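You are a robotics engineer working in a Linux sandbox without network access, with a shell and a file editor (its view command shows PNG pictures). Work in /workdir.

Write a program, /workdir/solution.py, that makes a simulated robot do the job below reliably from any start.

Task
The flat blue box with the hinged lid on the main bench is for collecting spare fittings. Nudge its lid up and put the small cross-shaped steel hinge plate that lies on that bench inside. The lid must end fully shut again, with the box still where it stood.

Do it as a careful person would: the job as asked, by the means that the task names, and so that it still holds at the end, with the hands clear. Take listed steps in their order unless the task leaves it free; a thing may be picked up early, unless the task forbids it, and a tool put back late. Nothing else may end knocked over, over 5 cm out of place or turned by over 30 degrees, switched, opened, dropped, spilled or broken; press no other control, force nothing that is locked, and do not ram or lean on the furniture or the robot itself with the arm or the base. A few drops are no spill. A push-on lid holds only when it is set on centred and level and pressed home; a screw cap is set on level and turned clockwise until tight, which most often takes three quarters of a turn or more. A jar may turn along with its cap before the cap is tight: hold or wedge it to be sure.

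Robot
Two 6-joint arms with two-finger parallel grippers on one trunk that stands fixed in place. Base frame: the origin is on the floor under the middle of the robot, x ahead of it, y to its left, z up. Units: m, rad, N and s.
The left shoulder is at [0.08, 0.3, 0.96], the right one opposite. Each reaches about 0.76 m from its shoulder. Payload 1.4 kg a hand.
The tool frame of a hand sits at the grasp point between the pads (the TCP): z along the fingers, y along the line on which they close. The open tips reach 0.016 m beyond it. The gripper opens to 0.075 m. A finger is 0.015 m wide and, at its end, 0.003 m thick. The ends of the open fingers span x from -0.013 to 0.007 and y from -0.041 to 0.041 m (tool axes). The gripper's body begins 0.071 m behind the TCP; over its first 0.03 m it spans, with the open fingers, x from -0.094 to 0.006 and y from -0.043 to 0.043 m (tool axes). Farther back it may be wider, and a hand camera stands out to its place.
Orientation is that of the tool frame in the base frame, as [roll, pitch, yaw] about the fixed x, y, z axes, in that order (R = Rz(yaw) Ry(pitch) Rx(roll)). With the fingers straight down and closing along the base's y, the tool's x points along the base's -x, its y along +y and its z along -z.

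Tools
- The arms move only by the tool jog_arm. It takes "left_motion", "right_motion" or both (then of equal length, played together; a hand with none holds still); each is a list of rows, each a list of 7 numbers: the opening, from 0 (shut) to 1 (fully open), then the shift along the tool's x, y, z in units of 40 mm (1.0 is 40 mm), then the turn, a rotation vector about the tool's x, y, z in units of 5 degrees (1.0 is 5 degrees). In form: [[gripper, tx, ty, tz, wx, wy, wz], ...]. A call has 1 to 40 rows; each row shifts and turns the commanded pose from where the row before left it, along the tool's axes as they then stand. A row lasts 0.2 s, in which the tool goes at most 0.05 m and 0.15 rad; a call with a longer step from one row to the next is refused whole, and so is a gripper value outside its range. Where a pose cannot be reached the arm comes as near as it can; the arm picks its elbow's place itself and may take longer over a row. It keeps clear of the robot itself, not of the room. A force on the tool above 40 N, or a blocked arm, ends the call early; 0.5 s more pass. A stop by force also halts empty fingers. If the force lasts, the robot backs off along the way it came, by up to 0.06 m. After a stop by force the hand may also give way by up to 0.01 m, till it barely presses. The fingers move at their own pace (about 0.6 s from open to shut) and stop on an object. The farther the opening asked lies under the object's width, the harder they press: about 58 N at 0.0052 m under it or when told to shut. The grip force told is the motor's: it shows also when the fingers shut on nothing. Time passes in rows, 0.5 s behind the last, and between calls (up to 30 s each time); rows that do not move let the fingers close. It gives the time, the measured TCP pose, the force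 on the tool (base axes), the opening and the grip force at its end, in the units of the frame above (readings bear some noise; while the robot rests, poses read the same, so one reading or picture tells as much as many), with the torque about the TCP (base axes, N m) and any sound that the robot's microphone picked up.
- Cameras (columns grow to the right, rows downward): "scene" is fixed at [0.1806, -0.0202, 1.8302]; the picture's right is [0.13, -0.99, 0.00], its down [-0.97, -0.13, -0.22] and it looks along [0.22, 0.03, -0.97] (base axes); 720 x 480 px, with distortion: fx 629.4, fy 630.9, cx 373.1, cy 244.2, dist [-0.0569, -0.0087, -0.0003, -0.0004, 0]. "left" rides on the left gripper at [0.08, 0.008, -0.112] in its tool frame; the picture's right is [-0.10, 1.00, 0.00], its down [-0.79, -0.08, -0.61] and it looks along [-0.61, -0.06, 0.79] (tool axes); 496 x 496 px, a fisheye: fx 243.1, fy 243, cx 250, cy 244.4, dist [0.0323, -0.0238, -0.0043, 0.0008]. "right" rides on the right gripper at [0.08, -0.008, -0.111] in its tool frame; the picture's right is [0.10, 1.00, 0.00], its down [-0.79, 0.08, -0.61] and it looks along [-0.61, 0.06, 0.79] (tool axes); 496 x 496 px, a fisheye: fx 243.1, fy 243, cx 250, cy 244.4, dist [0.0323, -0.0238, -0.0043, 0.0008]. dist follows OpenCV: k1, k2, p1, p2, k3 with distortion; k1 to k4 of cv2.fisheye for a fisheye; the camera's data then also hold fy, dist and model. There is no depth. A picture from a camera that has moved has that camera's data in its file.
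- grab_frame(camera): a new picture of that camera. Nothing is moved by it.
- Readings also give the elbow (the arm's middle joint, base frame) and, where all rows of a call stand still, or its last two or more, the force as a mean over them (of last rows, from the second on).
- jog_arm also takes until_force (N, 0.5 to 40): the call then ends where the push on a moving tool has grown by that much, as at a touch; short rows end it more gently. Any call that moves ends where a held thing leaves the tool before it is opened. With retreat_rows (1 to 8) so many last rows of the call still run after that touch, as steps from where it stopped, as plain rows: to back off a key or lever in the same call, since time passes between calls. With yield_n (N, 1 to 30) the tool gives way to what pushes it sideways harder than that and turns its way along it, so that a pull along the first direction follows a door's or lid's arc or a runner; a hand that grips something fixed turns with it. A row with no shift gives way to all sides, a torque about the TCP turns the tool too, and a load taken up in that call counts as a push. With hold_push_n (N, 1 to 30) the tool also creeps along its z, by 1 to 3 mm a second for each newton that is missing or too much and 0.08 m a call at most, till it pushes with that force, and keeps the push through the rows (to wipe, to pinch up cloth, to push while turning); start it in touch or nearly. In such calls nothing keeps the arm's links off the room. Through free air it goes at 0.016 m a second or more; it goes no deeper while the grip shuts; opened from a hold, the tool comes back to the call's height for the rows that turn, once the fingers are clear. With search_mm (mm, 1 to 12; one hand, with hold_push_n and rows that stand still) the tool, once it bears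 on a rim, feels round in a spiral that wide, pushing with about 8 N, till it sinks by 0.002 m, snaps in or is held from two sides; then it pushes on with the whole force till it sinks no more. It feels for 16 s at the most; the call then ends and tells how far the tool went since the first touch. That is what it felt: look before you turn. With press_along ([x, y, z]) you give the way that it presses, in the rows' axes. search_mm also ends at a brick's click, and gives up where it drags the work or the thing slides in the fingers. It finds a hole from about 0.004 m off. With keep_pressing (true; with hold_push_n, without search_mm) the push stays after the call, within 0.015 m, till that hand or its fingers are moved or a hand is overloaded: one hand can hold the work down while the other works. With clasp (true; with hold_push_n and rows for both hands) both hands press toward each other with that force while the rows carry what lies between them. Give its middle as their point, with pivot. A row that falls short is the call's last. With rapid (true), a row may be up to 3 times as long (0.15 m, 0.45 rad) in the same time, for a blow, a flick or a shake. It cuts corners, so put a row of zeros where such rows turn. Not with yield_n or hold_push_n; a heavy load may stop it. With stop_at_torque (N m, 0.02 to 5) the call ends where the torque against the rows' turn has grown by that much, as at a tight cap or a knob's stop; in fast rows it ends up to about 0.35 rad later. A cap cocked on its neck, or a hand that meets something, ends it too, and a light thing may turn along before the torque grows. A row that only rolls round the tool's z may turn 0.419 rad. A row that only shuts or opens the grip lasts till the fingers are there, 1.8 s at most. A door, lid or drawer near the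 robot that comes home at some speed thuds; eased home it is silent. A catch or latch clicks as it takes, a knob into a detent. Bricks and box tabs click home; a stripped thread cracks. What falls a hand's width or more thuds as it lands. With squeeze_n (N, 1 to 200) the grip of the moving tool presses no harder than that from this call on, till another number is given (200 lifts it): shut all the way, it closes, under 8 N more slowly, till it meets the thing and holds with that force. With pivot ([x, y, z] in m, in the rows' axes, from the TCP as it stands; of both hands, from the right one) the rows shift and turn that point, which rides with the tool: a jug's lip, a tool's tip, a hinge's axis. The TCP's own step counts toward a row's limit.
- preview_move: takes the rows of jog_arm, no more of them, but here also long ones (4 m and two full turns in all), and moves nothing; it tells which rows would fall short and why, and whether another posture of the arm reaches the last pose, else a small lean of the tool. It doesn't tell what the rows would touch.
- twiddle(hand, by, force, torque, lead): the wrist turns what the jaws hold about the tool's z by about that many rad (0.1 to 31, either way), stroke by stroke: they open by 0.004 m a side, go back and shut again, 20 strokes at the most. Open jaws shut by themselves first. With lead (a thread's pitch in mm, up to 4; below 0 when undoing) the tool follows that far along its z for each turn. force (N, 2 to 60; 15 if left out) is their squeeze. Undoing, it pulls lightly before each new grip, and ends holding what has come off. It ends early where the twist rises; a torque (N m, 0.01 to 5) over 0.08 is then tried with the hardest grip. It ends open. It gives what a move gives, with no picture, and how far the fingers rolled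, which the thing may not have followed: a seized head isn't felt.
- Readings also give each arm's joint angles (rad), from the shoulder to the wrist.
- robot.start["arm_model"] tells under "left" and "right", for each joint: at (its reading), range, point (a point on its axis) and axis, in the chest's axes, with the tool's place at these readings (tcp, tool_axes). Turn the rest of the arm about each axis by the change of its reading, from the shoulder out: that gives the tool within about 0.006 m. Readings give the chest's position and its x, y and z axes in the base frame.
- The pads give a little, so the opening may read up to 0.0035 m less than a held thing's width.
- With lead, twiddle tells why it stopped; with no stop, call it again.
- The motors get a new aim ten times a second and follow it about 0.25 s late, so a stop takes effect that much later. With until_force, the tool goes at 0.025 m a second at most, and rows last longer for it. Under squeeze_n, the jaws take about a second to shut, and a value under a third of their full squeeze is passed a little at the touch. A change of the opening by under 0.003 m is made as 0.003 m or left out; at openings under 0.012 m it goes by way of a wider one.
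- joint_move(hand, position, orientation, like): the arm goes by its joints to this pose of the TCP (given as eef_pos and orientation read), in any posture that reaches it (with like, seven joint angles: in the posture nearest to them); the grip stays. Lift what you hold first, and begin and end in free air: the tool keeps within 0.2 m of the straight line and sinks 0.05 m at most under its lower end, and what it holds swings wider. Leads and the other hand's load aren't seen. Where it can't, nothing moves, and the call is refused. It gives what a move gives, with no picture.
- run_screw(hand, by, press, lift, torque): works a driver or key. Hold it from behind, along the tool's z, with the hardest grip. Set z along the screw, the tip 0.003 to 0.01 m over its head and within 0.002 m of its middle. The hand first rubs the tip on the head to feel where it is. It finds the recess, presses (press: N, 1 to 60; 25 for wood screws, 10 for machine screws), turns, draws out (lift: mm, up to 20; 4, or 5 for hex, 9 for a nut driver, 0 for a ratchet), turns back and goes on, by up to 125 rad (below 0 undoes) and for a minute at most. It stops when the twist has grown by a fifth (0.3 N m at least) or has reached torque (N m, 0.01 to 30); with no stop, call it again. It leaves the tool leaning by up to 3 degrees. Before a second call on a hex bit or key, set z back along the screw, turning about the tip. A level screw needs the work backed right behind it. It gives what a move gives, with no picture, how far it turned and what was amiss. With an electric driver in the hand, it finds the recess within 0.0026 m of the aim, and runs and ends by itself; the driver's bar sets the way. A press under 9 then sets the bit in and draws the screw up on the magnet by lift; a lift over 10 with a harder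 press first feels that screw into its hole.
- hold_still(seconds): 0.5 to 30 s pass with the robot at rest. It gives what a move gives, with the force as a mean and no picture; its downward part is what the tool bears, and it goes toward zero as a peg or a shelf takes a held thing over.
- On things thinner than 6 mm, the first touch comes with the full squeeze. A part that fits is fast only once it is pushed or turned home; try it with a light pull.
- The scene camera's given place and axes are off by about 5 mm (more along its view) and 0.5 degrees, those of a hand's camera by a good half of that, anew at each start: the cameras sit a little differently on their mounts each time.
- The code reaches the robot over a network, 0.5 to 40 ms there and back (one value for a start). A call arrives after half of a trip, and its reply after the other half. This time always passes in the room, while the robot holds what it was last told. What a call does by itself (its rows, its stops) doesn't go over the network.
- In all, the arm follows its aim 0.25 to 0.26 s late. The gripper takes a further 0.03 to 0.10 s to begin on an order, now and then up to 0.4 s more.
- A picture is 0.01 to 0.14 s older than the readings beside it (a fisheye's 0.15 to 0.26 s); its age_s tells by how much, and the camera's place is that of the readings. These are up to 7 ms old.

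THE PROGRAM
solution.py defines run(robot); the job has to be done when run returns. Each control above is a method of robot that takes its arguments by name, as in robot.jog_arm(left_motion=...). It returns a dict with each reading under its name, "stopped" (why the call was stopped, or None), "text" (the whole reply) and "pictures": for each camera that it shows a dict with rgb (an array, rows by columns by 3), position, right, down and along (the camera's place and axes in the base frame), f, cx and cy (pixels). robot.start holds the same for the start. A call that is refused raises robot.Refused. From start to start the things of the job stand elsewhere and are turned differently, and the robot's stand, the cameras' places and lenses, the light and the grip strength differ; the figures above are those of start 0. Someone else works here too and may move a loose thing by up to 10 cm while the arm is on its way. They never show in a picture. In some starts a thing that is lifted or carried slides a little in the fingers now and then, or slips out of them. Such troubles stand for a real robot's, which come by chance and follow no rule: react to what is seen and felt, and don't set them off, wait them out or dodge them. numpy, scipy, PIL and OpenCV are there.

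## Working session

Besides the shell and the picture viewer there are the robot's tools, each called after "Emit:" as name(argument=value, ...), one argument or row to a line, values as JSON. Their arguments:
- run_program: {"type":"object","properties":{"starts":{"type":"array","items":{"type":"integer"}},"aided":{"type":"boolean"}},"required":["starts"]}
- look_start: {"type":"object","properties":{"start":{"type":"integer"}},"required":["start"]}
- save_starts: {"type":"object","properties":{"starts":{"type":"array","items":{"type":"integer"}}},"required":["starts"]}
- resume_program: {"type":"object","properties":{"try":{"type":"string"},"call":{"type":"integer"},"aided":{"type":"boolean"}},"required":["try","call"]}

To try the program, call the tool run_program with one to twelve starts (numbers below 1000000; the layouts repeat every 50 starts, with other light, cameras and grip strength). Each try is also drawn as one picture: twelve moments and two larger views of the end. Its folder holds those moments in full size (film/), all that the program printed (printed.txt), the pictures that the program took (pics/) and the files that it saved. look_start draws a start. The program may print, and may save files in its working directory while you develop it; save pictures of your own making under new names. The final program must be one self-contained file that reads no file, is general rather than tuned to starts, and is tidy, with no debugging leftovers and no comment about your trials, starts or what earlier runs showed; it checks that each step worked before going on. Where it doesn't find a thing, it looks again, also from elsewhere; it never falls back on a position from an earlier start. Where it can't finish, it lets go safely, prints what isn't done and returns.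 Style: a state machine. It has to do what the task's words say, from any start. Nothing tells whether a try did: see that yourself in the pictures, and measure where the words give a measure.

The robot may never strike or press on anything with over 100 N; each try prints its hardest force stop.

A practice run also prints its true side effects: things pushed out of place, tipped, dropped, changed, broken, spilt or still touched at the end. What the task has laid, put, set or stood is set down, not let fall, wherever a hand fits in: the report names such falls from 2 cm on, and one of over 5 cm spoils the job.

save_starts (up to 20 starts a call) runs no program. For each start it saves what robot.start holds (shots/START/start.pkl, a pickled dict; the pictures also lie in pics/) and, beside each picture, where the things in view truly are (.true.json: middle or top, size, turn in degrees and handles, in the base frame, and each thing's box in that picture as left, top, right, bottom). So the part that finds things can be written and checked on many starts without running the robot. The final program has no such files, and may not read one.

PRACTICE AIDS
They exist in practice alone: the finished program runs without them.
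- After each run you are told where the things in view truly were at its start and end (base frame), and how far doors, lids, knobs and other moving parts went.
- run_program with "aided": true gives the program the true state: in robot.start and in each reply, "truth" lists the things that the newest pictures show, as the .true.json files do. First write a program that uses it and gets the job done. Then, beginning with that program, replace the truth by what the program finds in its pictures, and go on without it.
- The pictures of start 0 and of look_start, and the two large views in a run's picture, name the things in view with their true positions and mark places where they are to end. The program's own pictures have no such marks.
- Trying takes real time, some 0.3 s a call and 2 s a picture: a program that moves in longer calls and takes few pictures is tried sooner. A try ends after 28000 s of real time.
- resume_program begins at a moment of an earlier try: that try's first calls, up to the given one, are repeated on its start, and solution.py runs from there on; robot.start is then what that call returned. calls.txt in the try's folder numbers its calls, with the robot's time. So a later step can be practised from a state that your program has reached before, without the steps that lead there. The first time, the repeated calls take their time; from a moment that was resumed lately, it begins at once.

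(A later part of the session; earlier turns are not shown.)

```bash
cd /workdir; cat src/c_box.py src/d_vision.py
```

```text
# ---------------------------------------------------------------- the shapes of box and plate
# Box axes: u along the hinge, v toward the lid's tab, w up; the origin is under its middle.

HALF_LENGTH, HALF_WIDTH, SEAM, LID_TOP, FLOOR = 0.1046, 0.0685, 0.0431, 0.0731, 0.004
HINGE = np.array([0.0, -0.071, 0.044])
AJAR, WIDE_OPEN = np.radians([2.6, 105.0])      # the lid resting on its catch, and on its stop


def box_ring(height, inset, count=9):
    radius = 0.0237 - 0.023 * inset
    arc = np.linspace(0, np.pi / 2, count)
    quarter = np.c_[HALF_LENGTH - inset - radius + radius * np.cos(arc),
                    HALF_WIDTH - inset - radius + radius * np.sin(arc), np.full(count, height)]
    return np.vstack([quarter, quarter[::-1] * [-1, 1, 1], quarter * [-1, -1, 1], quarter[::-1] * [1, -1, 1]])


def box_bar(start, end, v, w):
    arc = np.linspace(0, 2 * np.pi, 10, endpoint=False)
    return np.vstack([np.c_[np.full(10, u), v + 0.003 * np.cos(arc), w + 0.003 * np.sin(arc)] for u in (start, end)])


def with_lid(points, angle):
    """Where points of the shut lid are when it stands open by this angle."""
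    return (np.asarray(points, float) - HINGE) @ rot_x(angle).T + HINGE


BASE_SOLIDS = [np.vstack([box_ring(*r) for r in ((0, 0.008), (0.003, 0.0068), (0.008, 0.0059), (0.0426, 0.0006))]),
               box_bar(0.039, 0.0785, *HINGE[1:]), box_bar(-0.0785, -0.039, *HINGE[1:])]
LID_SOLIDS = [np.vstack([box_ring(*r) for r in ((0.0436, 0.0005), (0.0673, 0.0022), (0.0691, 0.0028),
                                                (0.0716, 0.0101), (LID_TOP, 0.0381))]),
              box_bar(-0.0345, 0.0345, 0.0722, 0.05)]


def box_solids(lid_angle):
    return BASE_SOLIDS + [with_lid(solid, lid_angle) for solid in LID_SOLIDS]


def seam_line():
    """Points on the seam between base and lid where it lies bare, and its direction there."""
    ring = box_ring(SEAM, 0.0005, 5)
    points = np.vstack([np.linspace(a, b, int(np.linalg.norm(a - b) / 0.008) + 1, endpoint=False)
                        for a, b in zip(ring, np.roll(ring, -1, 0))])
    along = unit(np.roll(points, -1, 0) - np.roll(points, 1, 0))
    u, v = abs(points[:, 0]), points[:, 1]
    covered = (v > 0.06) & (u < 0.04) | (v < -0.06) & (abs(u - 0.06) < 0.025)
    return points[~covered], along[~covered]


SEAM_POINTS, SEAM_DIRECTIONS = seam_line()

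# The plate is a thin wing along its x, crossed by a thick bar.
WING, BAR = np.array([0.025, 0.009, 0.002]), np.array([0.007, 0.018, 0.009])       # half sizes and heights
PLATE_MIDDLE = BAR[2] / 2
PLATE_SOLIDS = [corners([-x, x], [-y, y], [0, z]) for x, y, z in (WING, BAR)]
# The bar's ends mirror the bench, so they don't count toward the grey patch that a picture shows.
PLATE_GREY = [PLATE_SOLIDS[0], corners([-BAR[0], BAR[0]], [-BAR[1], BAR[1]], [BAR[2] - 0.001, BAR[2]]),
              corners([-BAR[0], BAR[0]], [-WING[1], WING[1]], [0, BAR[2]])]


# ---------------------------------------------------------------- pictures

def sample(image, points):
    return map_coordinates(image, [points[..., 1], points[..., 0]], order=1, mode="nearest")


def grow(mask, pixels):
    return cv2.dilate(mask, cv2.getStructuringElement(cv2.MORPH_ELLIPSE, (2 * pixels + 1,) * 2))


def blueness(rgb):
    """Low on wood, middling on steel and white, high on the box; shade changes it little."""
    smooth = cv2.GaussianBlur(rgb.astype(np.float32), (0, 0), 0.8)
    return np.log((smooth[..., 2] + 6) / (smooth[..., 0] + 6))


def contour_points(solid):
    """The points of a convex solid (camera axes) that make its outline, and the way to its middle."""
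    middle = unit(solid.mean(0))
    across = unit(np.cross(middle, [0.3, 0.9, 0.1]))
    flat = np.c_[solid @ across, solid @ np.cross(middle, across)] / np.maximum(solid @ middle, 1e-3)[:, None]
    return solid[cv2.convexHull((flat * 1000).astype(np.float32), returnPoints=False)[:, 0]], middle


def angle_outside(solid, rays):
    points, middle = contour_points(solid)
    normals = unit(np.cross(points, np.roll(points, -1, 0)))
    return (rays @ (normals * -np.sign(normals @ middle)[:, None]).T).max(1)


class Camera:
    def __init__(self, picture):
        self.rgb = picture["rgb"]
        self.position = np.array(picture["position"], float)
        left, _, right = np.linalg.svd(np.c_[picture["right"], picture["down"], picture["along"]])
        self.axes = left @ right
        self.focal = np.array([picture["f"], picture.get("fy", picture["f"])])
        self.middle = np.array([picture["cx"], picture["cy"]])
        self.distortion = np.array(picture["dist"], float)
        self.fisheye = picture["model"] == "fisheye"
        self.hidden = np.zeros(self.rgb.shape[:2], np.uint8)      # pixels that are left out

    def stretch(self, radius):
        k = self.distortion if self.fisheye else self.distortion[[0, 1, 4]]
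        return np.polyval(np.r_[k[::-1], 1], np.minimum(radius, 1.45) ** 2)

    def rays(self, pixels):
        flat = (np.reshape(pixels, (-1, 2)) - self.middle) / self.focal
        seen = np.linalg.norm(flat, axis=1) + 1e-12
        radius = seen
        for _ in range(12):
            radius = seen / self.stretch(radius)
        angle = radius if self.fisheye else np.arctan(radius)
        return np.c_[flat * (np.sin(angle) / seen)[:, None], np.cos(angle)]

    def pixels(self, points):
        """Pixels of points that are given in the camera's axes."""
        points = np.reshape(points, (-1, 3))
        off_axis = np.linalg.norm(points[:, :2], axis=1) + 1e-12
        angle = np.minimum(np.arctan2(off_axis, points[:, 2]), 1.45)
        radius = angle if self.fisheye else np.tan(angle)
        return points[:, :2] * (radius * self.stretch(radius) / off_axis)[:, None] * self.focal + self.middle

    def local(self, points):
        return (points - self.position) @ self.axes

    def mask(self, solids):
        """The pixels that convex solids (camera axes) cover."""
        mask = np.zeros_like(self.hidden)
        for solid in solids:
            points = contour_points(solid)[0]
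            edge = self.pixels(np.linspace(points, np.roll(points, -1, 0), 6, endpoint=False, axis=1))
            cv2.fillPoly(mask, [edge.round().astype(np.int32)], 1)
        return mask

    def without(self, box, lid_angle):
        """The same picture with the box hidden."""
        camera = copy(self)
        camera.hidden = self.hidden | grow(self.mask([self.local(box.world(s)) for s in box_solids(lid_angle)]), 3)
        return camera

    def hide_balls(self, centres, radii):
        points = self.local(centres)
        for pixel, radius in zip(self.pixels(points), (radii + 0.015) * self.focal[0] / points[:, 2]):
            cv2.circle(self.hidden, (int(pixel[0]), int(pixel[1])), int(radius), 1, -1)


class PlanView:
    """A picture redrawn as a map of a level plane; rows run along x, columns along y."""

    def __init__(self, camera, height, low, high, step):
        self.eye, self.low, self.step = camera.position, np.array(low, float), step
        x, y = np.meshgrid(*[np.arange(a, b, step) for a, b in zip(low, high)], indexing="ij")
        self.points = np.dstack([x, y, np.full(x.shape, height)])
        self.map = camera.pixels(camera.local(self.points)).reshape(*x.shape, 2).astype(np.float32)
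        self.rgb = cv2.remap(camera.rgb, self.map, None, cv2.INTER_LINEAR, borderMode=cv2.BORDER_REPLICATE)
        self.seen = self.carry(1 - camera.hidden) > 0

    def carry(self, image):
        return cv2.remap(image, self.map, None, cv2.INTER_NEAREST)

    def position(self, row, column):
        return self.low + self.step * np.array([row, column])


def blue_outline(camera, near):
    """Edge points of the blue thing that lies in the mask, and the pixels that it covers."""
    rgb = camera.rgb.astype(np.float32)
    blue, light = blueness(rgb), rgb.mean(2)
    lit = light > 22
    inside = blue[lit & (near > 0) & (camera.hidden == 0)]
    points, covered = [np.zeros((0, 2))], np.zeros_like(near)
    others = blue[(light > 60) & (near == 0) & (blue < np.percentile(inside, 85) - 0.15)] if len(inside) > 200 else []
    if len(others) < 200:
        return points[0], covered
    neutral = np.percentile(others, 90)
    own = np.median(inside[inside > neutral + 0.1]) if (inside > neutral + 0.1).sum() > 100 else neutral + 0.3
    level = max(neutral + 0.4 * (own - neutral), own - 0.35)
    count, labels = cv2.connectedComponents(
        cv2.morphologyEx(((blue > level) & lit).astype(np.uint8), cv2.MORPH_OPEN, np.ones((3, 3))))
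    votes = np.bincount(labels[(blue > own - 0.05) & (near > 0)], minlength=count)
    votes[0] = 0
    contrast = cv2.GaussianBlur(rgb[..., 2] - rgb[..., 0], (0, 0), 0.6)
    offsets = np.arange(-4, 4.01, 0.25)
    for label in np.nonzero(votes > max(60, 0.04 * votes.max()))[0]:
        part = (labels == label).astype(np.uint8)
        covered |= part
        contour = max(cv2.findContours(part, cv2.RETR_EXTERNAL, cv2.CHAIN_APPROX_NONE)[0], key=len)[:, 0]
        contour = gaussian_filter1d(contour.astype(float), 2.5, axis=0, mode="wrap")
        normal = unit(np.roll(contour, -1, 0) - np.roll(contour, 1, 0))[:, ::-1] * [-1, 1]
        across = contour[:, None] + normal[:, None] * offsets[:, None]
        profile = sample(contrast, across)
        fall = np.clip(-np.diff(profile), 0, None) ** 2
        edge = contour + normal * (fall @ (offsets[:-1] + 0.125) / (fall.sum(1) + 1e-9))[:, None]
        sound = ((profile[:, 0] - profile[:, -1] > 15) & (sample(light, across[:, -1]) > 25)
                 & (edge > 4).all(1) & (edge < np.array(light.shape[::-1]) - 5).all(1)
                 & (sample(camera.hidden, edge) == 0))
        if camera.fisheye:
            sound &= np.linalg.norm(edge - camera.middle, axis=1) < 250
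        points.append(edge[sound])
    return np.vstack(points)[::2], covered


class Fit:
    """Lays the shape of a thing over a picture, by shifting the camera and turning it about a pivot."""

    def __init__(self, camera, pivot, thing, guess, spread):
        self.camera, self.pivot, self.thing = camera, pivot, thing
        self.guess, self.spread = np.array(guess, float), np.array(spread, float)
        self.x = self.guess.copy()

    def in_camera(self, points, x):
        spin = turn(x[3:])
        position = self.pivot + x[:3] + spin @ (self.camera.position - self.pivot)
        return (self.thing.world(points) - position) @ spin @ self.camera.axes

    def outside(self, solids, rays, x):
        """By how many pixels the rays pass outside the solids."""
        return np.min([angle_outside(self.in_camera(solid, x), rays) for solid in solids], 0) * self.camera.focal[0]

    def improve(self, errors, slope, weights):
        normal = slope.T @ (weights[:, None] * slope) + np.diag(self.spread ** -2)
        self.x = self.x - np.linalg.solve(
            normal, slope.T @ (weights * errors) + (self.x - self.guess) / self.spread ** 2)
        self.doubt = np.sqrt(np.linalg.inv(normal).diagonal())

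    def corrected_camera(self):
        camera, spin = copy(self.camera), turn(self.x[3:])
        camera.position = self.pivot + self.x[:3] + spin @ (camera.position - self.pivot)
        camera.axes = spin @ camera.axes
        return camera

    def place(self):
        """Where the thing stands if the camera is where it is said to be."""
        centre = self.pivot + turn(self.x[3:]).T @ (self.thing.centre - self.pivot - self.x[:3])
        return Place(centre[0], centre[1], wrap(self.thing.yaw - self.x[5]))


class BoxFit(Fit):
    """Fits the box's outline and, in a hand's picture, the dark seam under its lid."""

    def __init__(self, camera, pivot, box, lid_angle, guess, spread):
        super().__init__(camera, pivot, box, guess, spread)
        self.lid_angle, self.solids = lid_angle, box_solids(lid_angle)
        self.seam = with_lid(SEAM_POINTS, lid_angle / 2)
        near = camera.mask([self.in_camera(solid, self.x) for solid in self.solids])
        edge, self.covered = blue_outline(camera, grow(near, 10))
        self.edge_rays = camera.rays(edge)
        self.seam_index, self.seam_rays = np.zeros(0, int), np.zeros((0, 3))
        self.solve([30, 20, 14, 10, 7, 5, 4, 3, 2.5, 2])
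        if camera.fisheye:
            self.drop_grazed_edges()
            for reach in (6, 3):
                if lid_angle <= AJAR:
                    self.find_seam(reach)
                self.solve([4, 3, 2])
        self.solve([1.5, 1.5])
        errors = self.errors(self.x)
        self.matches = int((abs(errors) < 1.5).sum())
        self.sound = self.matches > np.clip(0.55 * len(errors), 60, 90)

    def errors(self, x):
        """How many pixels each edge point and seam point lies off the shape."""
        points, along = self.seam[self.seam_index], SEAM_DIRECTIONS[self.seam_index]
        planes = unit(np.cross(self.in_camera(points, x), self.in_camera(points + along, x)))
        return np.r_[self.outside(self.solids, self.edge_rays, x),
                     (planes * self.seam_rays).sum(1) * self.camera.focal[0]]

    def solve(self, scales):
        for scale in scales:
            errors, slope = linearise(self.errors, self.x)
            self.improve(errors, slope, (1 + (errors / scale) ** 2) ** -2 / scale ** 2)

    def pixels(self, points):
        return self.camera.pixels(self.in_camera(points, self.x))

    @property
    def eye(self):
        return self.thing.local(self.corrected_camera().position)

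    @property
    def seam_facing(self):
        """How squarely the camera sees the wall at each point of the seam."""
        return (unit(self.eye - SEAM_POINTS) * np.cross(SEAM_DIRECTIONS, UP)).sum(1)

    def drop_grazed_edges(self):
        """A wall that is seen at a grazing angle mirrors the bench, and its foot can't be made out."""
        rays = self.edge_rays
        ways = rays @ self.corrected_camera().axes.T @ self.thing.axes
        foot = self.eye - ways * (self.eye[2] / np.minimum(ways[:, 2:], -0.01))
        core = np.array([HALF_LENGTH - 0.024, HALF_WIDTH - 0.024, 0])
        facing = -((unit(foot - np.clip(foot, -core, core)) - 0.12 * UP) * ways).sum(1)
        off_lid = self.outside(self.solids[len(BASE_SOLIDS):], rays, self.x)
        on_base = self.outside(BASE_SOLIDS[:1], rays, self.x) < np.minimum(off_lid + 2, 8)
        self.edge_rays = rays[~(on_base & (abs(foot) < core + 0.045).all(1) & (facing < 0.45))]

    def find_seam(self, reach):
        """Looks for the seam's dark line within so many pixels of where the shape has it."""
        camera, light = self.camera, self.camera.rgb.astype(np.float32).mean(2)
        pixels = self.pixels(self.seam)
        up, along = (unit(self.pixels(self.seam + 0.001 * way) - pixels) for way in (UP, SEAM_DIRECTIONS))
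        flank = 2.5 + np.linalg.norm(self.pixels(SEAM_POINTS) - pixels, axis=1, keepdims=True)
        offsets = np.arange(-reach, reach + 0.01, 0.25)

        def profile(shift):
            line = pixels[:, None] + up[:, None] * (offsets + shift)[..., None]
            return np.mean([sample(light, line + k * along[:, None]) for k in range(-2, 3)], 0)

        middle = profile(0)
        darkness = (np.minimum(profile(-flank), profile(flank)) - middle) / (middle + 20)
        best = darkness.argmax(1)
        found = pixels + up * offsets[best][:, None]
        sound = ((self.seam_facing > 0.2) & (darkness.max(1) > 0.08) & (best > 0) & (best < len(offsets) - 1)
                 & (sample(camera.hidden, found) == 0) & (sample(self.covered, found + up * (flank + 1.5)) > 0))
        self.seam_index, self.seam_rays = np.nonzero(sound)[0], camera.rays(found[sound])

    def gap_height(self):
        """How high the dark band under the lid is on the tab's side, or None if that is out of sight."""
        points = SEAM_POINTS[(SEAM_POINTS[:, 1] > 0.03) & (self.seam_facing > 0.5)]
        heights = np.arange(-0.008, 0.0141, 0.0005)
        pixels = self.pixels(points[:, None] + heights[:, None] * UP).reshape(len(points), len(heights), 2)
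        light = sample(self.camera.rgb[..., 2].astype(np.float32), pixels[~sample(self.camera.hidden, pixels).any(1)])
        if len(light) < 4:
            return None
        wall = np.minimum(light[:, :5].mean(1), light[:, -5:].mean(1))
        return float(np.median(np.clip(1 - light / wall[:, None], 0, 0.5).sum(1))) * 0.001

    def tab_votes(self):
        """How many more edge points fit the shape as it is than the shape turned half round."""
        errors = [self.outside([solid * [flip, flip, 1] for solid in self.solids], self.edge_rays, self.x)
                  for flip in (1, -1)]
        return np.subtract(*np.exp(-0.5 * np.square(errors)).sum(1))


class PlateFit(Fit):
    """Fits the plate as a patch that is less yellow than the bench round it."""

    def __init__(self, camera, pivot, plate, guess, spread):
        super().__init__(camera, pivot, plate, guess, spread)
        blue, lit = blueness(camera.rgb), camera.rgb.mean(2) > 40
        self.match = 0.0
        for blur in (5, 3, 2, 1.5, 1, 1):
            near = grow(camera.mask([self.in_camera(solid, self.x) for solid in PLATE_SOLIDS]), int(6 + 2 * blur))
            rows, columns = np.nonzero((near > 0) & (camera.hidden == 0) & lit)
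            if len(rows) < 400:
                return
            pixels, seen = np.c_[columns, rows][::3], blue[rows, columns][::3]
            rays, shading = camera.rays(pixels), np.linalg.qr(np.c_[pixels, np.ones(len(pixels))])[0]

            def standard(values):
                values = values - shading @ (shading.T @ values)
                return values / (values.std() + 1e-6)

            seen = standard(np.clip(seen, *np.percentile(seen, [20, 90])))

            def errors(x):
                return standard(np.tanh(-self.outside(PLATE_GREY, rays, x) / (1.5 * blur))) - seen

            for _ in range(2):
                misfit, slope = linearise(errors, self.x)
                self.improve(misfit, slope, 1 / (1 + misfit ** 2))
        self.match = 1 - np.mean(errors(self.x) ** 2) / 2


BENCH_LOW, BENCH_HIGH = (0.25, -0.5), (0.85, 0.55)            # the part of the room that is searched


def find_blue_patch(camera):
    """The middle of the largest very blue patch over the bench and the way of its long side, or None."""
    plan = PlanView(camera, BENCH + 0.05, BENCH_LOW, BENCH_HIGH, 0.002)
    blue = np.where(plan.seen & (plan.rgb.mean(2) > 25), blueness(plan.rgb), -9).astype(np.float32)
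    peak = cv2.erode(blue, np.ones((15, 15))).max()
    usual = np.median(blue[blue > -9])
    if peak < usual + 0.25:
        return None
    _, labels, stats, _ = cv2.connectedComponentsWithStats((blue > 0.25 * usual + 0.75 * peak).astype(np.uint8))
    label = 1 + stats[1:, cv2.CC_STAT_AREA].argmax()
    middle, sides, angle = cv2.minAreaRect(np.argwhere(labels == label).astype(np.float32))
    return Place(*plan.position(*middle), np.radians(angle + 90 * (sides[1] > sides[0])))


def find_box(camera, expected, may_be_open):
    """The fit of the box in a picture from above, the way round that is expected; or None."""
    patch = find_blue_patch(camera)
    if not patch:
        return None
    guesses = [(replace(patch, yaw=patch.yaw + k * np.pi / 2), 0.0) for k in range(4)]
    if expected:
        guesses = [guess for guess in guesses if abs(expected.turn_to(guess[0])) < np.pi / 2]
    if may_be_open:
        base = patch.centre + 0.06 * expected.axes[:, 1]
        guesses += [(expected, WIDE_OPEN), (Place(base[0], base[1], expected.yaw), WIDE_OPEN)]
    fits = [BoxFit(camera, box.centre, box, lid_angle, np.zeros(6), [0.03, 0.03, 1e-4, 1e-4, 1e-4, 0.3])
            for box, lid_angle in guesses]
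    return max((fit for fit in fits if fit.sound), key=lambda fit: fit.matches, default=None)


def plate_pattern(plan, yaw):
    """The plate as it shows in the middle of a map, and a window that takes in a strip of bench round it."""
    eye = plan.eye - plan.points.mean((0, 1))
    slant = -eye[:2] / max(eye[2], np.linalg.norm(eye[:2]) / 4)
    half = round((0.038 + 0.005 * np.linalg.norm(slant)) / plan.step)
    pattern = np.zeros((2 * half + 1,) * 2, np.uint8)
    for solid in PLATE_GREY:
        points = (solid @ rot_z(yaw).T)[:, :2] + (solid[:, 2:] - PLATE_MIDDLE) * slant
        outline = cv2.convexHull((16 * (points[:, ::-1] / plan.step + half)).astype(np.int32))
        cv2.fillConvexPoly(pattern, outline, 1, shift=4)
    window = grow(pattern, round(0.009 / plan.step)).astype(np.float32)
    return cv2.GaussianBlur(pattern.astype(np.float32), (0, 0), 1.0), window / window.sum()


def match_plate(plan, blue, seen):
    """The place at which a map best shows the plate as a raised patch, and how well (1 is best)."""
    seen = seen.astype(np.float32)

    def blur(image, kernel):
        return cv2.filter2D(image, -1, kernel, borderType=cv2.BORDER_CONSTANT)

    def match(yaw, blue, seen):
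        pattern, window = plate_pattern(plan, yaw)
        pattern -= (pattern * window).sum()
        share = np.maximum(blur(seen, window), 0.3)
        mean, square = blur(blue * seen, window) / share, blur(blue * blue * seen, window) / share
        product = blur(blue * seen, pattern * window) - mean * blur(seen, pattern * window)
        spread = np.sqrt(np.maximum(square - mean ** 2, 0) + 0.03 ** 2)
        return product / spread / np.sqrt((pattern ** 2 * window).sum() * share) * (share > 0.6)

    yaws = np.radians(np.arange(0, 180, 15))
    scores = np.array([match(yaw, blue, seen) for yaw in yaws])
    index, row, column = np.unravel_index(scores.argmax(), scores.shape)
    reach = round(0.06 / plan.step)
    top, left = max(row - reach, 0), max(column - reach, 0)
    patch = np.s_[top:row + reach, left:column + reach]
    yaws = yaws[index] + np.radians(np.arange(-12, 13, 2))
    scores = np.array([match(yaw, blue[patch], seen[patch]) for yaw in yaws])
    index, row, column = np.unravel_index(scores.argmax(), scores.shape)
    return Place(*plan.position(top + row, left + column), yaws[index]), scores.max()


def find_plate(camera, low, high):
    """The plate's place on this part of the bench, and how well the picture matches it."""
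    plan = PlanView(camera, BENCH + PLATE_MIDDLE, low, high, 0.0015)
    return match_plate(plan, blueness(plan.rgb), plan.seen)


def plate_in_box(camera, box):
    """How well the picture matches the plate on the floor of the open box."""
    plan = PlanView(camera, BENCH + FLOOR + PLATE_MIDDLE, box.centre[:2] - 0.11, box.centre[:2] + 0.11, 0.0015)
    mouth = plan.carry(camera.mask([camera.local(box.world(box_ring(SEAM, 0.007)))])) > 0
    floor = (abs(box.local(plan.points)[..., :2]) < [0.098, 0.062]).all(2)
    return match_plate(plan, -blueness(plan.rgb), plan.seen & mouth & floor)[1]


def find_bench_edge(camera, box):
    """The x at which the bench's wood begins."""
    plan = PlanView(camera.without(box, 0.0), BENCH, BENCH_LOW, BENCH_HIGH, 0.003)
    blue, light = blueness(plan.rgb), np.log(plan.rgb.mean(2) + 6)
    offset = plan.points - box.centre
    sure_bench = plan.seen & (abs(offset[..., 0] - 0.02) < 0.04) & (abs(offset[..., 1]) < 0.35)
    wood = (abs(blue - np.median(blue[sure_bench])) < 0.1) & (light > np.median(light[sure_bench]) - 0.2)
    middle = plan.seen & (abs(plan.points[..., 1]) < 0.3)
    share = (wood & middle).sum(1) / np.maximum(middle.sum(1), 1)
    return plan.position(np.cumsum(0.5 - share)[plan.points[:, 0, 0] < box.x].argmax() + 1, 0)[0]


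def find_fingertip(camera, expected, toward_tip):
    """The pixel at which a dark finger ends near the expected one, or None."""
    across = np.array([-toward_tip[1], toward_tip[0]])
    i, j = np.meshgrid(np.arange(-26, 14, 0.25), np.arange(-20, 20, 0.25), indexing="ij")
    red = cv2.GaussianBlur(camera.rgb[..., 0].astype(np.float32), (0, 0), 0.6)
    light = sample(red, expected + i[..., None] * toward_tip + j[..., None] * across)
    dark, ground = np.percentile(light[:40, 50:110], 30), np.percentile(light[80:], 30)
    count, labels = cv2.connectedComponents((light < (dark + ground) / 2).astype(np.uint8))
    finger = labels == np.bincount(labels[:20, 50:110].ravel(), minlength=count + 1)[1:].argmax() + 1
    widths = finger.sum(1) * 0.25
    end = np.nonzero(widths >= 2)[0].max(initial=0)
    if ground < 1.35 * dark + 10 or not 40 <= end < len(widths) - 5 or widths[end - 16:end].max() > 14:
        return None
    last = np.s_[end - 12:end + 1]
    return expected + i[end, 0] * toward_tip + j[last][finger[last]].mean() * across


def find_mount(camera, tcp, axes, width):
    """How far (tool axes) a hand's camera sits off its given place, by the fingertips in its picture; or None."""
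    tips = np.array([[0.0035, s * (width / 2 + 0.0015), 0.0178] for s in (1, -1)])
    backs = tips + [[-0.001, s * 0.003, -0.012] for s in (1, -1)]

    def pixels(points):
        return camera.pixels(camera.local(points @ axes.T + tcp))

    found = [find_fingertip(camera, tip, unit(tip - back)) for tip, back in zip(pixels(tips), pixels(backs))]
    if any(pixel is None for pixel in found):
        return None
    errors, slope = linearise(lambda d: np.r_[(pixels(tips - d) - found).ravel() / 0.6, d / 0.003], np.zeros(3))
    return -np.linalg.lstsq(slope, errors, rcond=None)[0]
```

```bash
cd /workdir; cat src/b_kin.py src/e_arms.py; cat dev/z_dev.py dev/x2.py
```

```text
# ---------------------------------------------------------------- the arms' build

FINGERS_DOWN = np.diag([-1.0, 1.0, -1.0])
JOINT_LOW = np.array([-2.583, -1.536, 0.035, -1.536, 0.035, -2.059])
JOINT_HIGH = np.array([3.019, 2.059, 3.054, 1.536, 3.107, 2.059])
LEAST_BEND = 0.25                           # a straighter arm may flip its elbow
STIFFNESS = np.array([68.0, 64.0, 66.0, 12.3, 11.3, 10.4])     # N m / rad, with the links' give
UPPER_ARM, FOREARM, WRIST_LINK = 0.264, np.array([0.245, 0.0, 0.06]), 0.074
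WRIST_TO_TCP = np.array([0.044, 0.0, 0.1663])
SIDES = {"left": 1, "right": -1}


def arm_base(side):
    return np.array([0.06, 0.3 * side, 0.96])


def forward(side, q):
    """TCP, tool axes and the places of shoulder, elbow and both wrist joints."""
    swing = rot_z(-side * q[0])
    shoulder = arm_base(side) + swing @ [0.02, 0, 0]
    elbow = shoulder + swing @ rot_y(q[1]) @ [0, 0, UPPER_ARM]
    pitch_joint = elbow + swing @ rot_y(q[1] + q[2] - np.pi / 2) @ FOREARM
    pitch = swing @ rot_y(q[1] + q[2] + q[3] - np.pi)
    wrist = pitch_joint + pitch @ [0, 0, -WRIST_LINK]
    axes = pitch @ rot_x(side * (q[4] - np.pi / 2)) @ rot_z(side * q[5]) @ FINGERS_DOWN
    return wrist + axes @ WRIST_TO_TCP, axes, (shoulder, elbow, pitch_joint, wrist)


def inverse(side, tcp, axes):
    """Joint angles for a pose, and their margin to the limits (below 0: out of reach)."""
    wrist = tcp - axes @ WRIST_TO_TCP - arm_base(side)
    swing = np.arctan2(wrist[1], wrist[0])
    m = rot_z(-swing) @ axes @ FINGERS_DOWN
    lean = np.arcsin(np.clip(-m[1, 2], -1, 1))
    pitch, roll = np.arctan2(m[0, 2], m[2, 2]), np.arctan2(m[1, 0], m[1, 1])
    out = np.hypot(wrist[0], wrist[1]) - 0.02 + WRIST_LINK * np.sin(pitch)
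    high = wrist[2] + WRIST_LINK * np.cos(pitch)
    forearm = np.linalg.norm(FOREARM)
    cosine = (out ** 2 + high ** 2 - UPPER_ARM ** 2 - forearm ** 2) / (2 * UPPER_ARM * forearm)
    stretch = 0.5 * np.arccos(cosine) if abs(cosine) < 1 else 1 - abs(cosine)
    bend = max(np.arccos(np.clip(cosine, -1, 1)), LEAST_BEND)
    q1 = np.arctan2(out, high) - np.arctan2(forearm * np.sin(bend), UPPER_ARM + forearm * np.cos(bend))
    q2 = bend + np.arctan2(FOREARM[2], FOREARM[0])
    q = np.array([-side * swing, q1, q2, wrap(pitch + np.pi - q1 - q2), np.pi / 2 + side * lean, side * roll])
    return q, min((q - JOINT_LOW).min(), (JOINT_HIGH - q).min(), stretch)


def jacobian(side, q):
    tcp, axes, _ = forward(side, q)

    def offset(angles):
        other_tcp, other_axes, _ = forward(side, angles)
        spin = other_axes @ axes.T
        return np.r_[other_tcp - tcp, spin[2, 1], spin[0, 2], spin[1, 0]]

    return linearise(offset, q, 1e-6)[1]


def gripper_solids(width):
    """Corner points of the gripper's rail, motor, two fingers and camera, in tool axes."""
    half = width / 2
    fingers = [np.vstack([corners([-0.007, 0.006], [s * half, s * (half + 0.003)], [0.016]),
                          corners([-0.065, 0.006], [s * half, s * (half + 0.024)], [-0.045, -0.066])])
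               for s in (1, -1)]
    return [corners([-0.094, 0.006], [-0.044, 0.044], [-0.085, -0.06]),
            corners([-0.075, -0.014], [-0.03, 0.03], [-0.2, -0.085]), *fingers,
            corners([0.06, 0.1], [-0.024, 0.024], [-0.135, -0.095])]


def arm_balls(side, q, width):
    """Centres and radii of balls that cover the arm."""
    tcp, axes, (shoulder, elbow, pitch_joint, wrist) = forward(side, q)
    hand = np.array([[-0.044, 0, -0.125, 0.036], [0.03, 0, -0.12, 0.015], [0.08, 0, -0.115, 0.03]]
                    + [[x, s * y, z, r] for s in (1, -1) for x, y, z, r in (
                        (-0.002, width / 2, 0.006, 0.012), (-0.014, width / 2 + 0.005, -0.025, 0.026),
                        (-0.018, 0.022, -0.067, 0.034), (-0.07, 0.022, -0.067, 0.034))])
    motor = wrist + rot_z(-side * q[0]) @ rot_y(q[1] + q[2] + q[3] - np.pi) @ [0.06, 0, 0]
    links = np.vstack([np.linspace(shoulder, elbow, 6), np.linspace(elbow, pitch_joint, 7), wrist, motor])
    return np.vstack([hand[:, :3] @ axes.T + tcp, links]), np.r_[hand[:, 3], np.full(len(links), 0.042)]


def clearance(balls, other_balls):
    gaps = np.linalg.norm(balls[0][:, None] - other_balls[0], axis=2)
    return (gaps - balls[1][:, None] - other_balls[1]).min()


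# ---------------------------------------------------------------- moving the arms

@dataclass(frozen=True)
class Aim:
    """Where a hand's fingertips are to be, how far apart, and the force with which they press."""
    tip: np.ndarray
    axes: np.ndarray
    width: float = 0.0
    force: np.ndarray = field(default_factory=lambda: np.zeros(3))
    contact: np.ndarray = field(default_factory=lambda: np.zeros(3))     # tool axes, from the tip

    @property
    def tcp(self):
        return self.tip - self.axes @ TIP

    @property
    def back(self):
        """The way to draw off: midway between straight up and back along the fingers."""
        return unit(UP - self.axes[:, 2])

    def moved(self, shift, **changes):
        return replace(self, tip=self.tip + shift, **changes)

    def backed(self, distance):
        return self.moved(distance * self.back)

    def toward(self, other, share):
        return replace(other, tip=self.tip + share * (other.tip - self.tip),
                       axes=self.axes @ turn(share * turn_vector(self.axes.T @ other.axes)),
                       width=self.width + share * (other.width - self.width),
                       force=self.force + share * (other.force - self.force))


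def leaning(heading, tilt, roll=0.0):
    """Tool axes with the fingers tilted from straight down toward a heading; unrolled, the camera is underneath."""
    return rot_z(heading) @ rot_y(-tilt) @ rot_z(roll) @ FINGERS_DOWN


class Arm:
    """One arm: what it was told, what it reads, and where its hand truly is."""

    def __init__(self, name, reply):
        self.name, self.side = name, SIDES[name]
        self.error = np.zeros(6)        # true pose less read pose, as last seen by the hand's camera
        self.bias = np.zeros(6)         # added to the joints against sag and friction
        self.mount = None
        self.read(reply)
        self.stand()
        self.aim = Aim(self.tip, self.axes, self.width)

    def read(self, reply):
        self.read_tcp = np.array(reply[self.name + "_eef_pos"])
        self.read_axes = Rotation.from_euler("xyz", reply[self.name + "_orientation"]).as_matrix()
        self.q = np.delete(reply[self.name + "_joint angles"], 2)
        self.width = reply[self.name + "_gripper_width"]
        self.push = -np.array(reply[self.name + "_ft_force"])

    def stand(self):
        """After a stop the command is where the arm stands."""
        self.command = (self.read_tcp, self.read_axes)

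    def forget_error(self):
        self.error, self.bias = np.zeros(6), np.zeros(6)
        self.aim = Aim(self.tip, self.axes, self.aim.width)

    @property
    def axes(self):
        return turn(self.error[3:]) @ self.read_axes

    @property
    def tip(self):
        return self.read_tcp + self.error[:3] + self.axes @ TIP

    @property
    def contact(self):
        return self.tip + self.axes @ self.aim.contact

    def joints(self, aim):
        """The joint readings at which the hand truly is at the aim."""
        q, _ = inverse(self.side, aim.tcp - self.error[:3], turn(-self.error[3:]) @ aim.axes)
        return np.clip(q, JOINT_LOW, JOINT_HIGH)

    def lag(self):
        """By how much the joints trail the aim."""
        return self.joints(self.aim) - self.q

    def catch_up(self):
        self.bias = np.clip(self.bias + self.lag(), -0.06, 0.06)

    def pose_at(self, q):
        """The pose to command for these joint angles, kept within their range and short of a straight arm."""
        low = JOINT_LOW + [0, 0, 0.15 + LEAST_BEND, 0, 0, 0]
        return forward(self.side, np.clip(q, low + 0.005, JOINT_HIGH - 0.005))[:2]

    def command_for(self, aim):
        """The joints are springs: they are sent beyond the aim by as much as its force needs."""
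        q = self.joints(aim)
        wrench = np.r_[aim.force, np.cross(aim.axes @ (TIP + aim.contact), aim.force)]
        return self.pose_at(q + self.bias + jacobian(self.side, q).T @ wrench / STIFFNESS)

    def steps_to(self, pose):
        """How many rows lead from the command to a pose at a pace that the joints keep up with."""
        return max(np.linalg.norm(pose[0] - self.command[0]) / 0.04,
                   np.linalg.norm(turn_vector(self.command[1].T @ pose[1])) / 0.13,
                   abs(inverse(self.side, *pose)[0][2] - inverse(self.side, *self.command)[0][2]) / 0.105)

    def rows_to(self, pose, width, count):
        tcp, axes = self.command
        shift, spin = (pose[0] - tcp) / count, turn_vector(axes.T @ pose[1]) / count
        opening = min(max(width / FULL_OPENING, 0.0), 1.0)
        self.command = pose
        return [np.r_[opening, (axes @ turn(i * spin)).T @ shift / 0.04, np.degrees(spin) / 5].tolist()
                for i in range(count)]


class Rig:
    """The robot, moved by aims."""

    def __init__(self, robot):
        self.robot = robot
        self.arms = self.left, self.right = [Arm(name, robot.start) for name in SIDES]
        self.clicked, self.at_rest = False, True
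        for arm in self.arms:
            self.hand_camera(arm, robot.start["pictures"][arm.name])

    def other(self, arm):
        return self.right if arm is self.left else self.left

    def call(self, name, **arguments):
        reply = getattr(self.robot, name)(**arguments)
        self.at_rest = name == "hold_still"
        self.clicked |= any("heard" in line and "click" in line for line in reply["text"].splitlines())
        for arm in self.arms:
            arm.read(reply)
            if reply["stopped"]:
                arm.stand()
        return reply["stopped"]

    def play(self, tracks, **options):
        """Runs through lists of (pose, width), one for each moving arm, in step. Tells why it was stopped."""
        rows = {arm: [] for arm in tracks}
        for points in zip(*tracks.values()):
            count = int(max(arm.steps_to(pose) for arm, (pose, _) in zip(tracks, points))) + 1
            for arm, (pose, width) in zip(tracks, points):
                rows[arm] += arm.rows_to(pose, width, count)
        for first in range(0, len(rows[next(iter(rows))]), 40):
            motions = {arm.name + "_motion": rows[arm][first:first + 40] for arm in rows}
            stopped = self.call("jog_arm", **motions, **options)
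            if stopped:
                return stopped
        return None

    def follow(self, ways, **options):
        """Takes each hand through its list of aims."""
        tracks = {arm: [(arm.command_for(aim), aim.width) for aim in way] for arm, way in ways.items()}
        for arm, way in ways.items():
            arm.aim = way[-1]
        return self.play(tracks, **options)

    def move(self, aims, rows=1, **options):
        """Takes each hand straight to its aim, in this many rows at least."""
        rows = max(rows, *[int(np.linalg.norm(aim.tip - arm.aim.tip) / 0.012) + 1 for arm, aim in aims.items()])
        return self.follow({arm: [arm.aim.toward(aim, (i + 1) / rows) for i in range(rows)]
                            for arm, aim in aims.items()}, **options)

    def settle(self, aims, tolerance=0.0015, rows=1, tries=6):
        """Like move, and corrects till the readings agree with the aims."""
        for _ in range(tries):
            stopped = self.move(aims, rows)
            if stopped:
                raise Trouble(f"a hand was stopped ({stopped})")
            rows, off = 1, {}
            for arm, aim in aims.items():
                miss = jacobian(arm.side, arm.q) @ arm.lag()
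                if np.linalg.norm(miss[:3]) > tolerance or np.linalg.norm(miss[3:]) > 9 * tolerance:
                    arm.catch_up()
                    off[arm] = aim
            aims = off
            if not aims:
                break

    def rejoin(self, arm):
        """Sends an arm that has strayed from its command back to it, in the usual posture."""
        tcp, axes = arm.command
        self.call("joint_move", hand=arm.name, position=tcp.tolist(),
                  orientation=Rotation.from_matrix(axes).as_euler("xyz").tolist(),
                  like=np.insert(arm.joints(arm.aim), 2, 0.0).tolist())

    def rest(self):
        """Lets the arms stop swinging."""
        if not self.at_rest:
            self.call("hold_still", seconds=0.7)

    def scene_camera(self):
        camera = Camera(self.robot.grab_frame(camera="scene")["pictures"]["scene"])
        for arm in self.arms:
            camera.hide_balls(*arm_balls(arm.side, arm.q, arm.width))
        return camera

    def hand_camera(self, arm, picture=None):
        self.rest()
        camera = Camera(picture or self.robot.grab_frame(camera=arm.name)["pictures"][arm.name])
        if arm.mount is None and arm.width > 0.03:
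            arm.mount = find_mount(camera, arm.read_tcp, arm.read_axes, arm.width)
        if arm.mount is not None:
            camera.position = camera.position + arm.read_axes @ arm.mount
        solids = [camera.local(solid @ arm.read_axes.T + arm.read_tcp) for solid in gripper_solids(arm.width)[:-1]]
        camera.hidden = grow(camera.mask(solids), 6) | (camera.rgb.max(2) < 8)
        return camera


class Pinch:
    """A fingertip of each hand, pressed on the box's two short walls. The walls are too smooth to give a hold."""

    def __init__(self, rig, box, aims):
        self.rig, self.box, self.aims = rig, box, aims
        self.lead = {arm: np.zeros(3) for arm in aims}

    @property
    def spacing(self):
        return np.linalg.norm(self.rig.left.contact - self.rig.right.contact)

    def squeeze(self, force, rows=2):
        """Presses with this force, and steers the fingertips back to their places along the walls."""
        if self.rig.move({arm: aim.moved(self.lead[arm], force=-force * (outward(self.box, arm) + 0.09 * UP))
                          for arm, aim in self.aims.items()}, rows):
            raise Trouble("the hands were stopped at the seam")
        along = self.box.axes[:, 1]
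        for arm, aim in self.aims.items():
            self.lead[arm] += 0.8 * along * (along @ (aim.tip + aim.axes @ aim.contact - arm.contact))

    def seat(self, force):
        """Slides the fingertips down the lid's skirt till they catch on the base's rim."""
        for share in (1 / 3, 2 / 3, 1):
            self.squeeze(share * force)
        for _ in range(9):
            sliding = [arm for arm in self.aims if arm.push[2] > -6.5 and arm.contact[2] > BENCH + 0.035]
            if not sliding:
                break
            for arm in sliding:
                self.lead[arm] -= 0.007 * UP
            self.squeeze(force, 4)

    def wedge(self, forces):
        """Presses harder and harder, with little weight on the rim, till the fingertips sink in. Then eases off."""
        for force in forces:
            before = self.spacing
            for arm in self.aims:
                self.lead[arm] += np.clip(0.0025 * (-arm.push[2] - 2), -0.005, 0.01) * UP
            self.squeeze(force)
            if before - self.spacing > 0.0025:
                break
        for share in (0.7, 0.4, 0.1):
            for arm in self.aims:
                self.lead[arm][2] *= 0.6
            self.squeeze(share * force)




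# ======== development wrapper ========
import pickle, time
np.set_printoptions(precision=4,suppress=True,linewidth=200)
class Spy:
    def __init__(s,robot):
        s.r=robot;s.start=robot.start;s.Refused=robot.Refused;s.log=[('start',{},robot.start)];s.truth=robot.start.get('truth');s.t=0
    def __getattr__(s,name):
        def f(**k):
            o=getattr(s.r,name)(**k);s.log.append((name,k,o));s.truth=o.get('truth') or s.truth;s.t=o.get('time_s',s.t)
            if o.get('stopped') or 'short' in o['text']: print('!!',len(s.log)-1,str(o['stopped'])[:100],[l[:160] for l in o['text'].split('\n') if 'short' in l])
            for l in o['text'].split('\n'):
                if 'heard' in l: print('   ',len(s.log)-1,l[:60])
            return o
        return f
    def thing(s,n): return next((x for x in s.truth or [] if x['name']==n and 'centre' in x),None)
    def box(s):
        B,L=s.thing('lunch box'),s.thing('lunch box lid')
        if not B or not L: return None
        d=np.array(L['pivot'])-B['centre'];y=np.arctan2(-d[1],-d[0])-np.pi/2;ax=L['axis'];y2=np.arctan2(ax[1],ax[0])
        return Place(*B['centre'][:2],y+wrap(y2-y,np.pi))
    def lid(s): return (s.thing('lunch box lid') or {}).get('now')
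    def say(s):
        b=s.box();P=s.thing('hinge plate')
        return '#%d t%.0f '%(len(s.log)-1,s.t)+('' if b is None else 'true %s lid %s tilt %s'%(fp(b),s.lid(),s.thing('lunch box')['tilt']))+('' if P is None else ' plate %s t%s'%(P['centre'],P['tilt']))
def fp(b): return 'None' if b is None else '(%.0f %.0f %.1f)'%(b.x*1e3,b.y*1e3,np.degrees(b.yaw))
def mm(v): return '['+' '.join('%.0f'%x for x in np.asarray(v)*1e3)+']'
def nn(v): return '['+' '.join('%.0f'%x for x in np.asarray(v))+']'
def drawfit(fit,name):
    cam=fit.camera;im=cv2.resize(cam.rgb[...,::-1].copy(),None,fx=2,fy=2,interpolation=cv2.INTER_CUBIC)
    for S in fit.solids:
        cv2.drawContours(im,[c*2 for c in cv2.findContours(cam.mask([fit.in_camera(S,fit.x)]),cv2.RETR_LIST,cv2.CHAIN_APPROX_NONE)[0]],-1,(0,0,255),1)
    for R,c in((fit.edge_rays,(0,255,0)),(fit.seam_rays,(0,255,255))):
        for p in cam.pixels(R) if len(R) else []: cv2.circle(im,tuple(((p+.5)*2).astype(int)),1,c,-1)
    cv2.drawContours(im,[c*2 for c in cv2.findContours(cam.hidden,cv2.RETR_LIST,cv2.CHAIN_APPROX_NONE)[0]],-1,(255,0,255),1)
    cv2.imwrite(name,im)
SPY=None;JOB=None;DRAW=False
def after(cls,name,fn):
    old=getattr(cls,name)
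    def new(self,*a,**k):
        try: r=old(self,*a,**k)
        except Trouble as e: print('TROUBLE in',name,e,SPY.say());raise
        fn(self,r,*a,**k);return r
    setattr(cls,name,new)
_ji=Job.__init__
def _init(self,robot):
    global JOB;JOB=self;_ji(self,robot)
Job.__init__=_init
_bi=BoxFit.__init__
def _binit(self,*a,**k):
    _bi(self,*a,**k)
    if self.camera.fisheye and (DRAW or not self.sound) or not self.camera.fisheye and self.lid_angle and DRAW: drawfit(self,'fit%03d.png'%(len(SPY.log)-1))
BoxFit.__init__=_binit
_run=run
def run(robot):
    global SPY;SPY=Spy(robot);t=time.process_time()
    resume_fix(SPY)
    try: main(SPY)
    finally: pickle.dump(SPY.log,open('log.pkl','wb'));print('end',SPY.say(),'cpu %.0f'%(time.process_time()-t))
def main(robot): _run(robot)
def resume_fix(robot):
    "a resumed run has no start pictures"
    if 'left' not in robot.start.get('pictures',{}):
        robot.start=dict(robot.start);P={}
        for h in SIDES: P[h]=robot.grab_frame(camera=h)['pictures'][h]
        robot.start['pictures']=P
import builtins
_out=[]
def print(*a,**k):
    _out.append(' '.join(map(str,a)))
_run2=run
def run(robot):
    try: _run2(robot)
    finally:
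        open('full.txt','w').write('\n'.join(_out))
        builtins.print(' / '.join(l[:70] for l in _out if l.split(':')[0] in TRIES or l.startswith(('!!','Done','Not done','end')))[-600:])
DRAW=False
STATES='see_box see_plate put_plate_back move_box_aside bring_box unlatch raise_lid pick_plate put_plate lower_lid press_lid return_box'.split()
for n in STATES: after(Job,n,lambda j,r,n=n:print(n,'->',r,*(('seen',fp(j.box),'lid %.0f'%np.degrees(j.room.lid_angle),'votes %.0f'%j.tab_votes) if n=='see_box' else ('plate',fp(j.plate),fc(j.carry) if r=='pick_plate' else '') if n=='see_plate' else ()),SPY.say()))
after(Job,'sight',lambda j,f,arm:print('  sight',len(SPY.log)-1,arm.name,mm(arm.error[:3]),np.degrees(arm.error[3:]).round(1),'m%d/%d+%d'%(f.matches,len(f.edge_rays),len(f.seam_rays))))
after(BoxFit,'gap_height',lambda f,h:print('  gap',h and round(h*1e3,1),SPY.lid()))
_pi=PlateFit.__init__
def _pinit(f,*a):
    _pi(f,*a);cam=f.camera;im=cv2.resize(cam.rgb[...,::-1].copy(),None,fx=2,fy=2,interpolation=cv2.INTER_CUBIC)
    for S in PLATE_GREY: cv2.drawContours(im,[c*2 for c in cv2.findContours(cam.mask([f.in_camera(S,f.x)]),cv2.RETR_LIST,cv2.CHAIN_APPROX_NONE)[0]],-1,(0,0,255),1)
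    cv2.imwrite('fit%03d.png'%(len(SPY.log)-1),im);print('  platefit',len(SPY.log)-1,mm(f.guess[:3]),mm(f.x[:3]),np.degrees(f.x[3:]).round(1),'match %.2f'%f.match,'doubt',mm(getattr(f,'doubt',np.zeros(3))[:3]*10))
PlateFit.__init__=_pinit
def tr(rig,r,aims,*a,**k):
    j=JOB
    if j.way_out and j.state in TRACE:
        print('    ',len(SPY.log)-1,fp(SPY.box()),SPY.lid(),*['| %s p%s w%.0f'%(mm(j.box.local(arm.contact)),nn(arm.push@j.box.axes),arm.width*1e3) for arm in aims])
after(Rig,'move',tr)
TRACE=('raise_lid','lower_lid','unlatch','press_lid')
_st=Job.step
def _step(j,state):
    j.state=state;return _st(j,state)
Job.step=_step

def fc(c): return 's%.2f %s sk%.0f t%.0f>%.0f'%(c.score,c.grasp.arm.name[0],np.degrees(c.grasp.skew),np.degrees(c.grasp.tilt),np.degrees(np.arccos(-c.put.axes[2,2])))
after(Job,'touch_down',lambda j,m,arm,aim,f:print('  touch',len(SPY.log)-1,mm(m),'push',nn(arm.push),'w%.0f'%(arm.width*1e3)))
_ps=plan_slide
def plan_slide(arms,start,end):
    e,b=_ps(arms,start,end);print('  slide',fp(start),'->',fp(e),*['%s%s t%.0f%s'%(a.name[0],mm(s[:2]),np.degrees(np.arccos(-x[2,2])),'' if abs(x[2,1])<.05 else '+' if x[2,1]>0 else '-') for a,(s,x) in b.items()]);return e,b
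CAP=850
_st2=Job.step
def _step2(j,state):
    if SPY.t>CAP: print('CAPPED');return None
    return _st2(j,state)
Job.step=_step2
```

```bash
cd /workdir; cat dev/dry3.py; head -c 600 dev/lay.json; echo; ls shots/15 shots/15/pics; cat dev/sm.py; ls -d runs* tries* 2>/dev/null; ls
```

```text
"""kinematic dry run with a perfect world: python dev/dry3.py LAYOUT..."""
import sys,pickle,json,os,time,glob
exec(''.join(open(f).read() for f in sorted(glob.glob('/workdir/src/[a-g]_*.py'))))
LAY=json.load(open('/workdir/dev/lay.json'))
class Fake:
    class Refused(Exception): pass
    def __init__(s,n):
        s.start=pickle.load(open(f'/workdir/shots/{n}/start.pkl','rb'));l=LAY[n];s.box=Place(*l['box']);s.plate=Place(*l['plate']);s.edge=l['edge'];s.lid=0.;s.inside=False
        s.o=dict(s.start);s.P={h:(np.array(s.o[h+'_eef_pos']),Rotation.from_euler('xyz',s.o[h+'_orientation']).as_matrix()) for h in SIDES};s.k=0;s.worst=9;s.gap=9;s.room=9;s.where=''
    def jog_arm(s,**k):
        s.k+=1;o=dict(s.o);n=max(len(k.get(h+'_motion',[])) for h in SIDES);assert n<=40
        for i in range(n):
            for h,sd in SIDES.items():
                rows=k.get(h+'_motion')
                if not rows: continue
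                assert len(rows)==n;r=rows[i];p,R=s.P[h]
                assert np.linalg.norm(r[1:4])*.04<=.0501 and np.linalg.norm(r[4:])*np.radians(5)<=.1501 and 0<=r[0]<=1,r
                s.P[h]=(p+R@np.array(r[1:4])*.04,R@turn(np.array(r[4:])*np.radians(5)));o[h+'_gripper_width']=max(r[0]*.075,.03 if s.job.trail and s.job.carry.grasp.arm.name==h else 0)
            if s.free:
                Q={h:inverse(sd,*s.P[h])[0] for h,sd in SIDES.items()}
                s.gap=min(s.gap,clearance(*[arm_balls(sd,Q[h],o[h+'_gripper_width']) for h,sd in SIDES.items()]))
                g=min(s.job.room.gap_at(sd,Q[h],hand_points(round(o[h+'_gripper_width'],3))) for h,sd in SIDES.items())
                if g<s.room: s.room,s.where=g,s.state
        for arm in s.job.rig.arms:
            h=arm.name;q=arm.joints(arm.aim);p,R,_=forward(arm.side,q)
            o[h+'_eef_pos']=list(p);o[h+'_orientation']=list(Rotation.from_matrix(R).as_euler('xyz'));o[h+'_joint angles']=list(np.insert(q,2,0))
        o['time_s']+=.5+.2*n;o['stopped']=None;o['text']='I heard a click';s.o=o;return o
    def hold_still(s,**k): return s.o
    def joint_move(s,**k): return s.o
    def grab_frame(s,camera): return {'pictures':s.start['pictures'],'text':'','stopped':None}
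class FF:
    def __init__(s): s.lid_angle=F.lid if F.lid>.1 else 0.;s.b=F.box
    def place(s): return s.b
    def tab_votes(s): return 20
    def gap_height(s): return .001 if F.lid==0 else .006
find_box=lambda *a,**k:FF();find_bench_edge=lambda *a:F.edge;find_plate=lambda *a:(F.plate,0 if F.inside else .9);plate_in_box=lambda *a:float(F.inside)
def sight(j,arm): arm.error=arm.error+1e-9;return FF()
Job.sight=sight;Job.sight_plate=lambda *a:None;Rig.scene_camera=lambda r:CAM;Rig.hand_camera=lambda *a:CAM
def wrapf(name,before=None,aft=None):
    old=getattr(Job,name)
    def new(j,*a,**k):
        before and before(j);r=old(j,*a,**k);aft and aft(j,*a);return r
    setattr(Job,name,new)
wrapf('travel',lambda j:setattr(F,'free',True),lambda j,*a:setattr(F,'free',False))
wrapf('slide',None,lambda j,*a:setattr(F,'box',j.box))
for n,v in(('unlatch',AJAR),('raise_lid',WIDE_OPEN),('lower_lid',AJAR)): wrapf(n,None,lambda j,v=v:setattr(F,'lid',v))
wrapf('press_lid',lambda j:setattr(F,'lid',0.))
def sd(j,aim): F.plate=Place(*aim.tip[:2],F.plate.yaw+.3);F.inside=j.room.ground_gap(aim.tip)<0
wrapf('set_down',None,sd)
def pert(F,n):
    if not os.environ.get('PERT'): return
    g=np.random.default_rng(n+100*int(os.environ['PERT']))
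    while 1:
        a,r=g.uniform(0,6.283),g.uniform(.05,.1);p=Place(F.plate.x+r*np.cos(a),F.plate.y+r*np.sin(a),g.uniform(-3,3))
        if F.edge+.04<p.x<min(F.edge+.27,.67) and Room(box=F.box).ground_gap(p.centre)>.045: F.plate=p;print('  plate (%.0f %.0f)'%(p.x*1e3,p.y*1e3),end=' ');return
for n in (range(int(sys.argv[1][1:]),50,2) if sys.argv[1][0]=='p' else map(int,sys.argv[1:])):
    F=Fake(n);CAM=Camera(F.start['pictures']['scene']);F.free=False;Rig.rest=lambda r:None;j=F.job=Job(F);pert(F,n);st='start';t=time.time();S=[]
    while st:
        F.state=st;st=j.step(st)
        if st and st[:3]!='see': S.append(dict(move_box_aside='A',bring_box='b',return_box='r',pick_plate='P',put_plate='p',unlatch='U',raise_lid='R',lower_lid='L',press_lid='S').get(st,st))
    print(n,''.join(S),j.left_undone(),'calls',F.k,'t %.0f armgap %.3f room %.3f %s cpu %.1f'%(F.o['time_s'],F.gap,F.room,F.where,time.time()-t),flush=True)
[{"edge": 0.4, "box": [0.491, -0.146, -1.4160159414231834], "plate": [0.419, 0.068, -1.2042771838760873], "others": [["round knob", [0.585, -0.408, 0.892], [0.03, 0.03, 0.025], 90.0], ["freshly glued block", [0.46, 0.59, 0.905], [0.1, 0.046, 0.05], -88.0], ["freshly glued block", [0.52, 0.59, 0.905], [0.1, 0.046, 0.05], -90.0], ["dark pine sample", [0.625, 0.54, 0.89], [0.16, 0.06, 0.02], -87.0]]}, {"edge": 0.442, "box": [0.536, -0.148, -3.7276535120049172], "plate": [0.478, 0.19, -2.652900463031381], "others": [["freshly glued block", [0.51, 0.59, 0.905], [0.1, 0.046, 0.05], -88.0], ["freshly
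shots/15:
pics
start.pkl

shots/15/pics:
000_left.json
000_left.png
000_left.true.json
000_right.json
000_right.png
000_right.true.json
000_scene.json
000_scene.png
000_scene.true.json
import sys,glob,re
for d in sorted(glob.glob('/workdir/runs/%s*'%sys.argv[1])):
    T=open(d+'/full.txt').read().split('\n');print('==',d[14:])
    for l in T:
        if l.startswith('     ') or re.match(r'  (sight|platefit)|see_plate|TROUBLE|    \d+ heard: $',l) or not l: continue
        if l.startswith('see_box ->') and len(sys.argv)<3: continue
        print(l.replace(' -> see_box','').replace('tilt 0 ','')[:140])
runs
dev
pics
runs
shots
solution.py
src
start0
```

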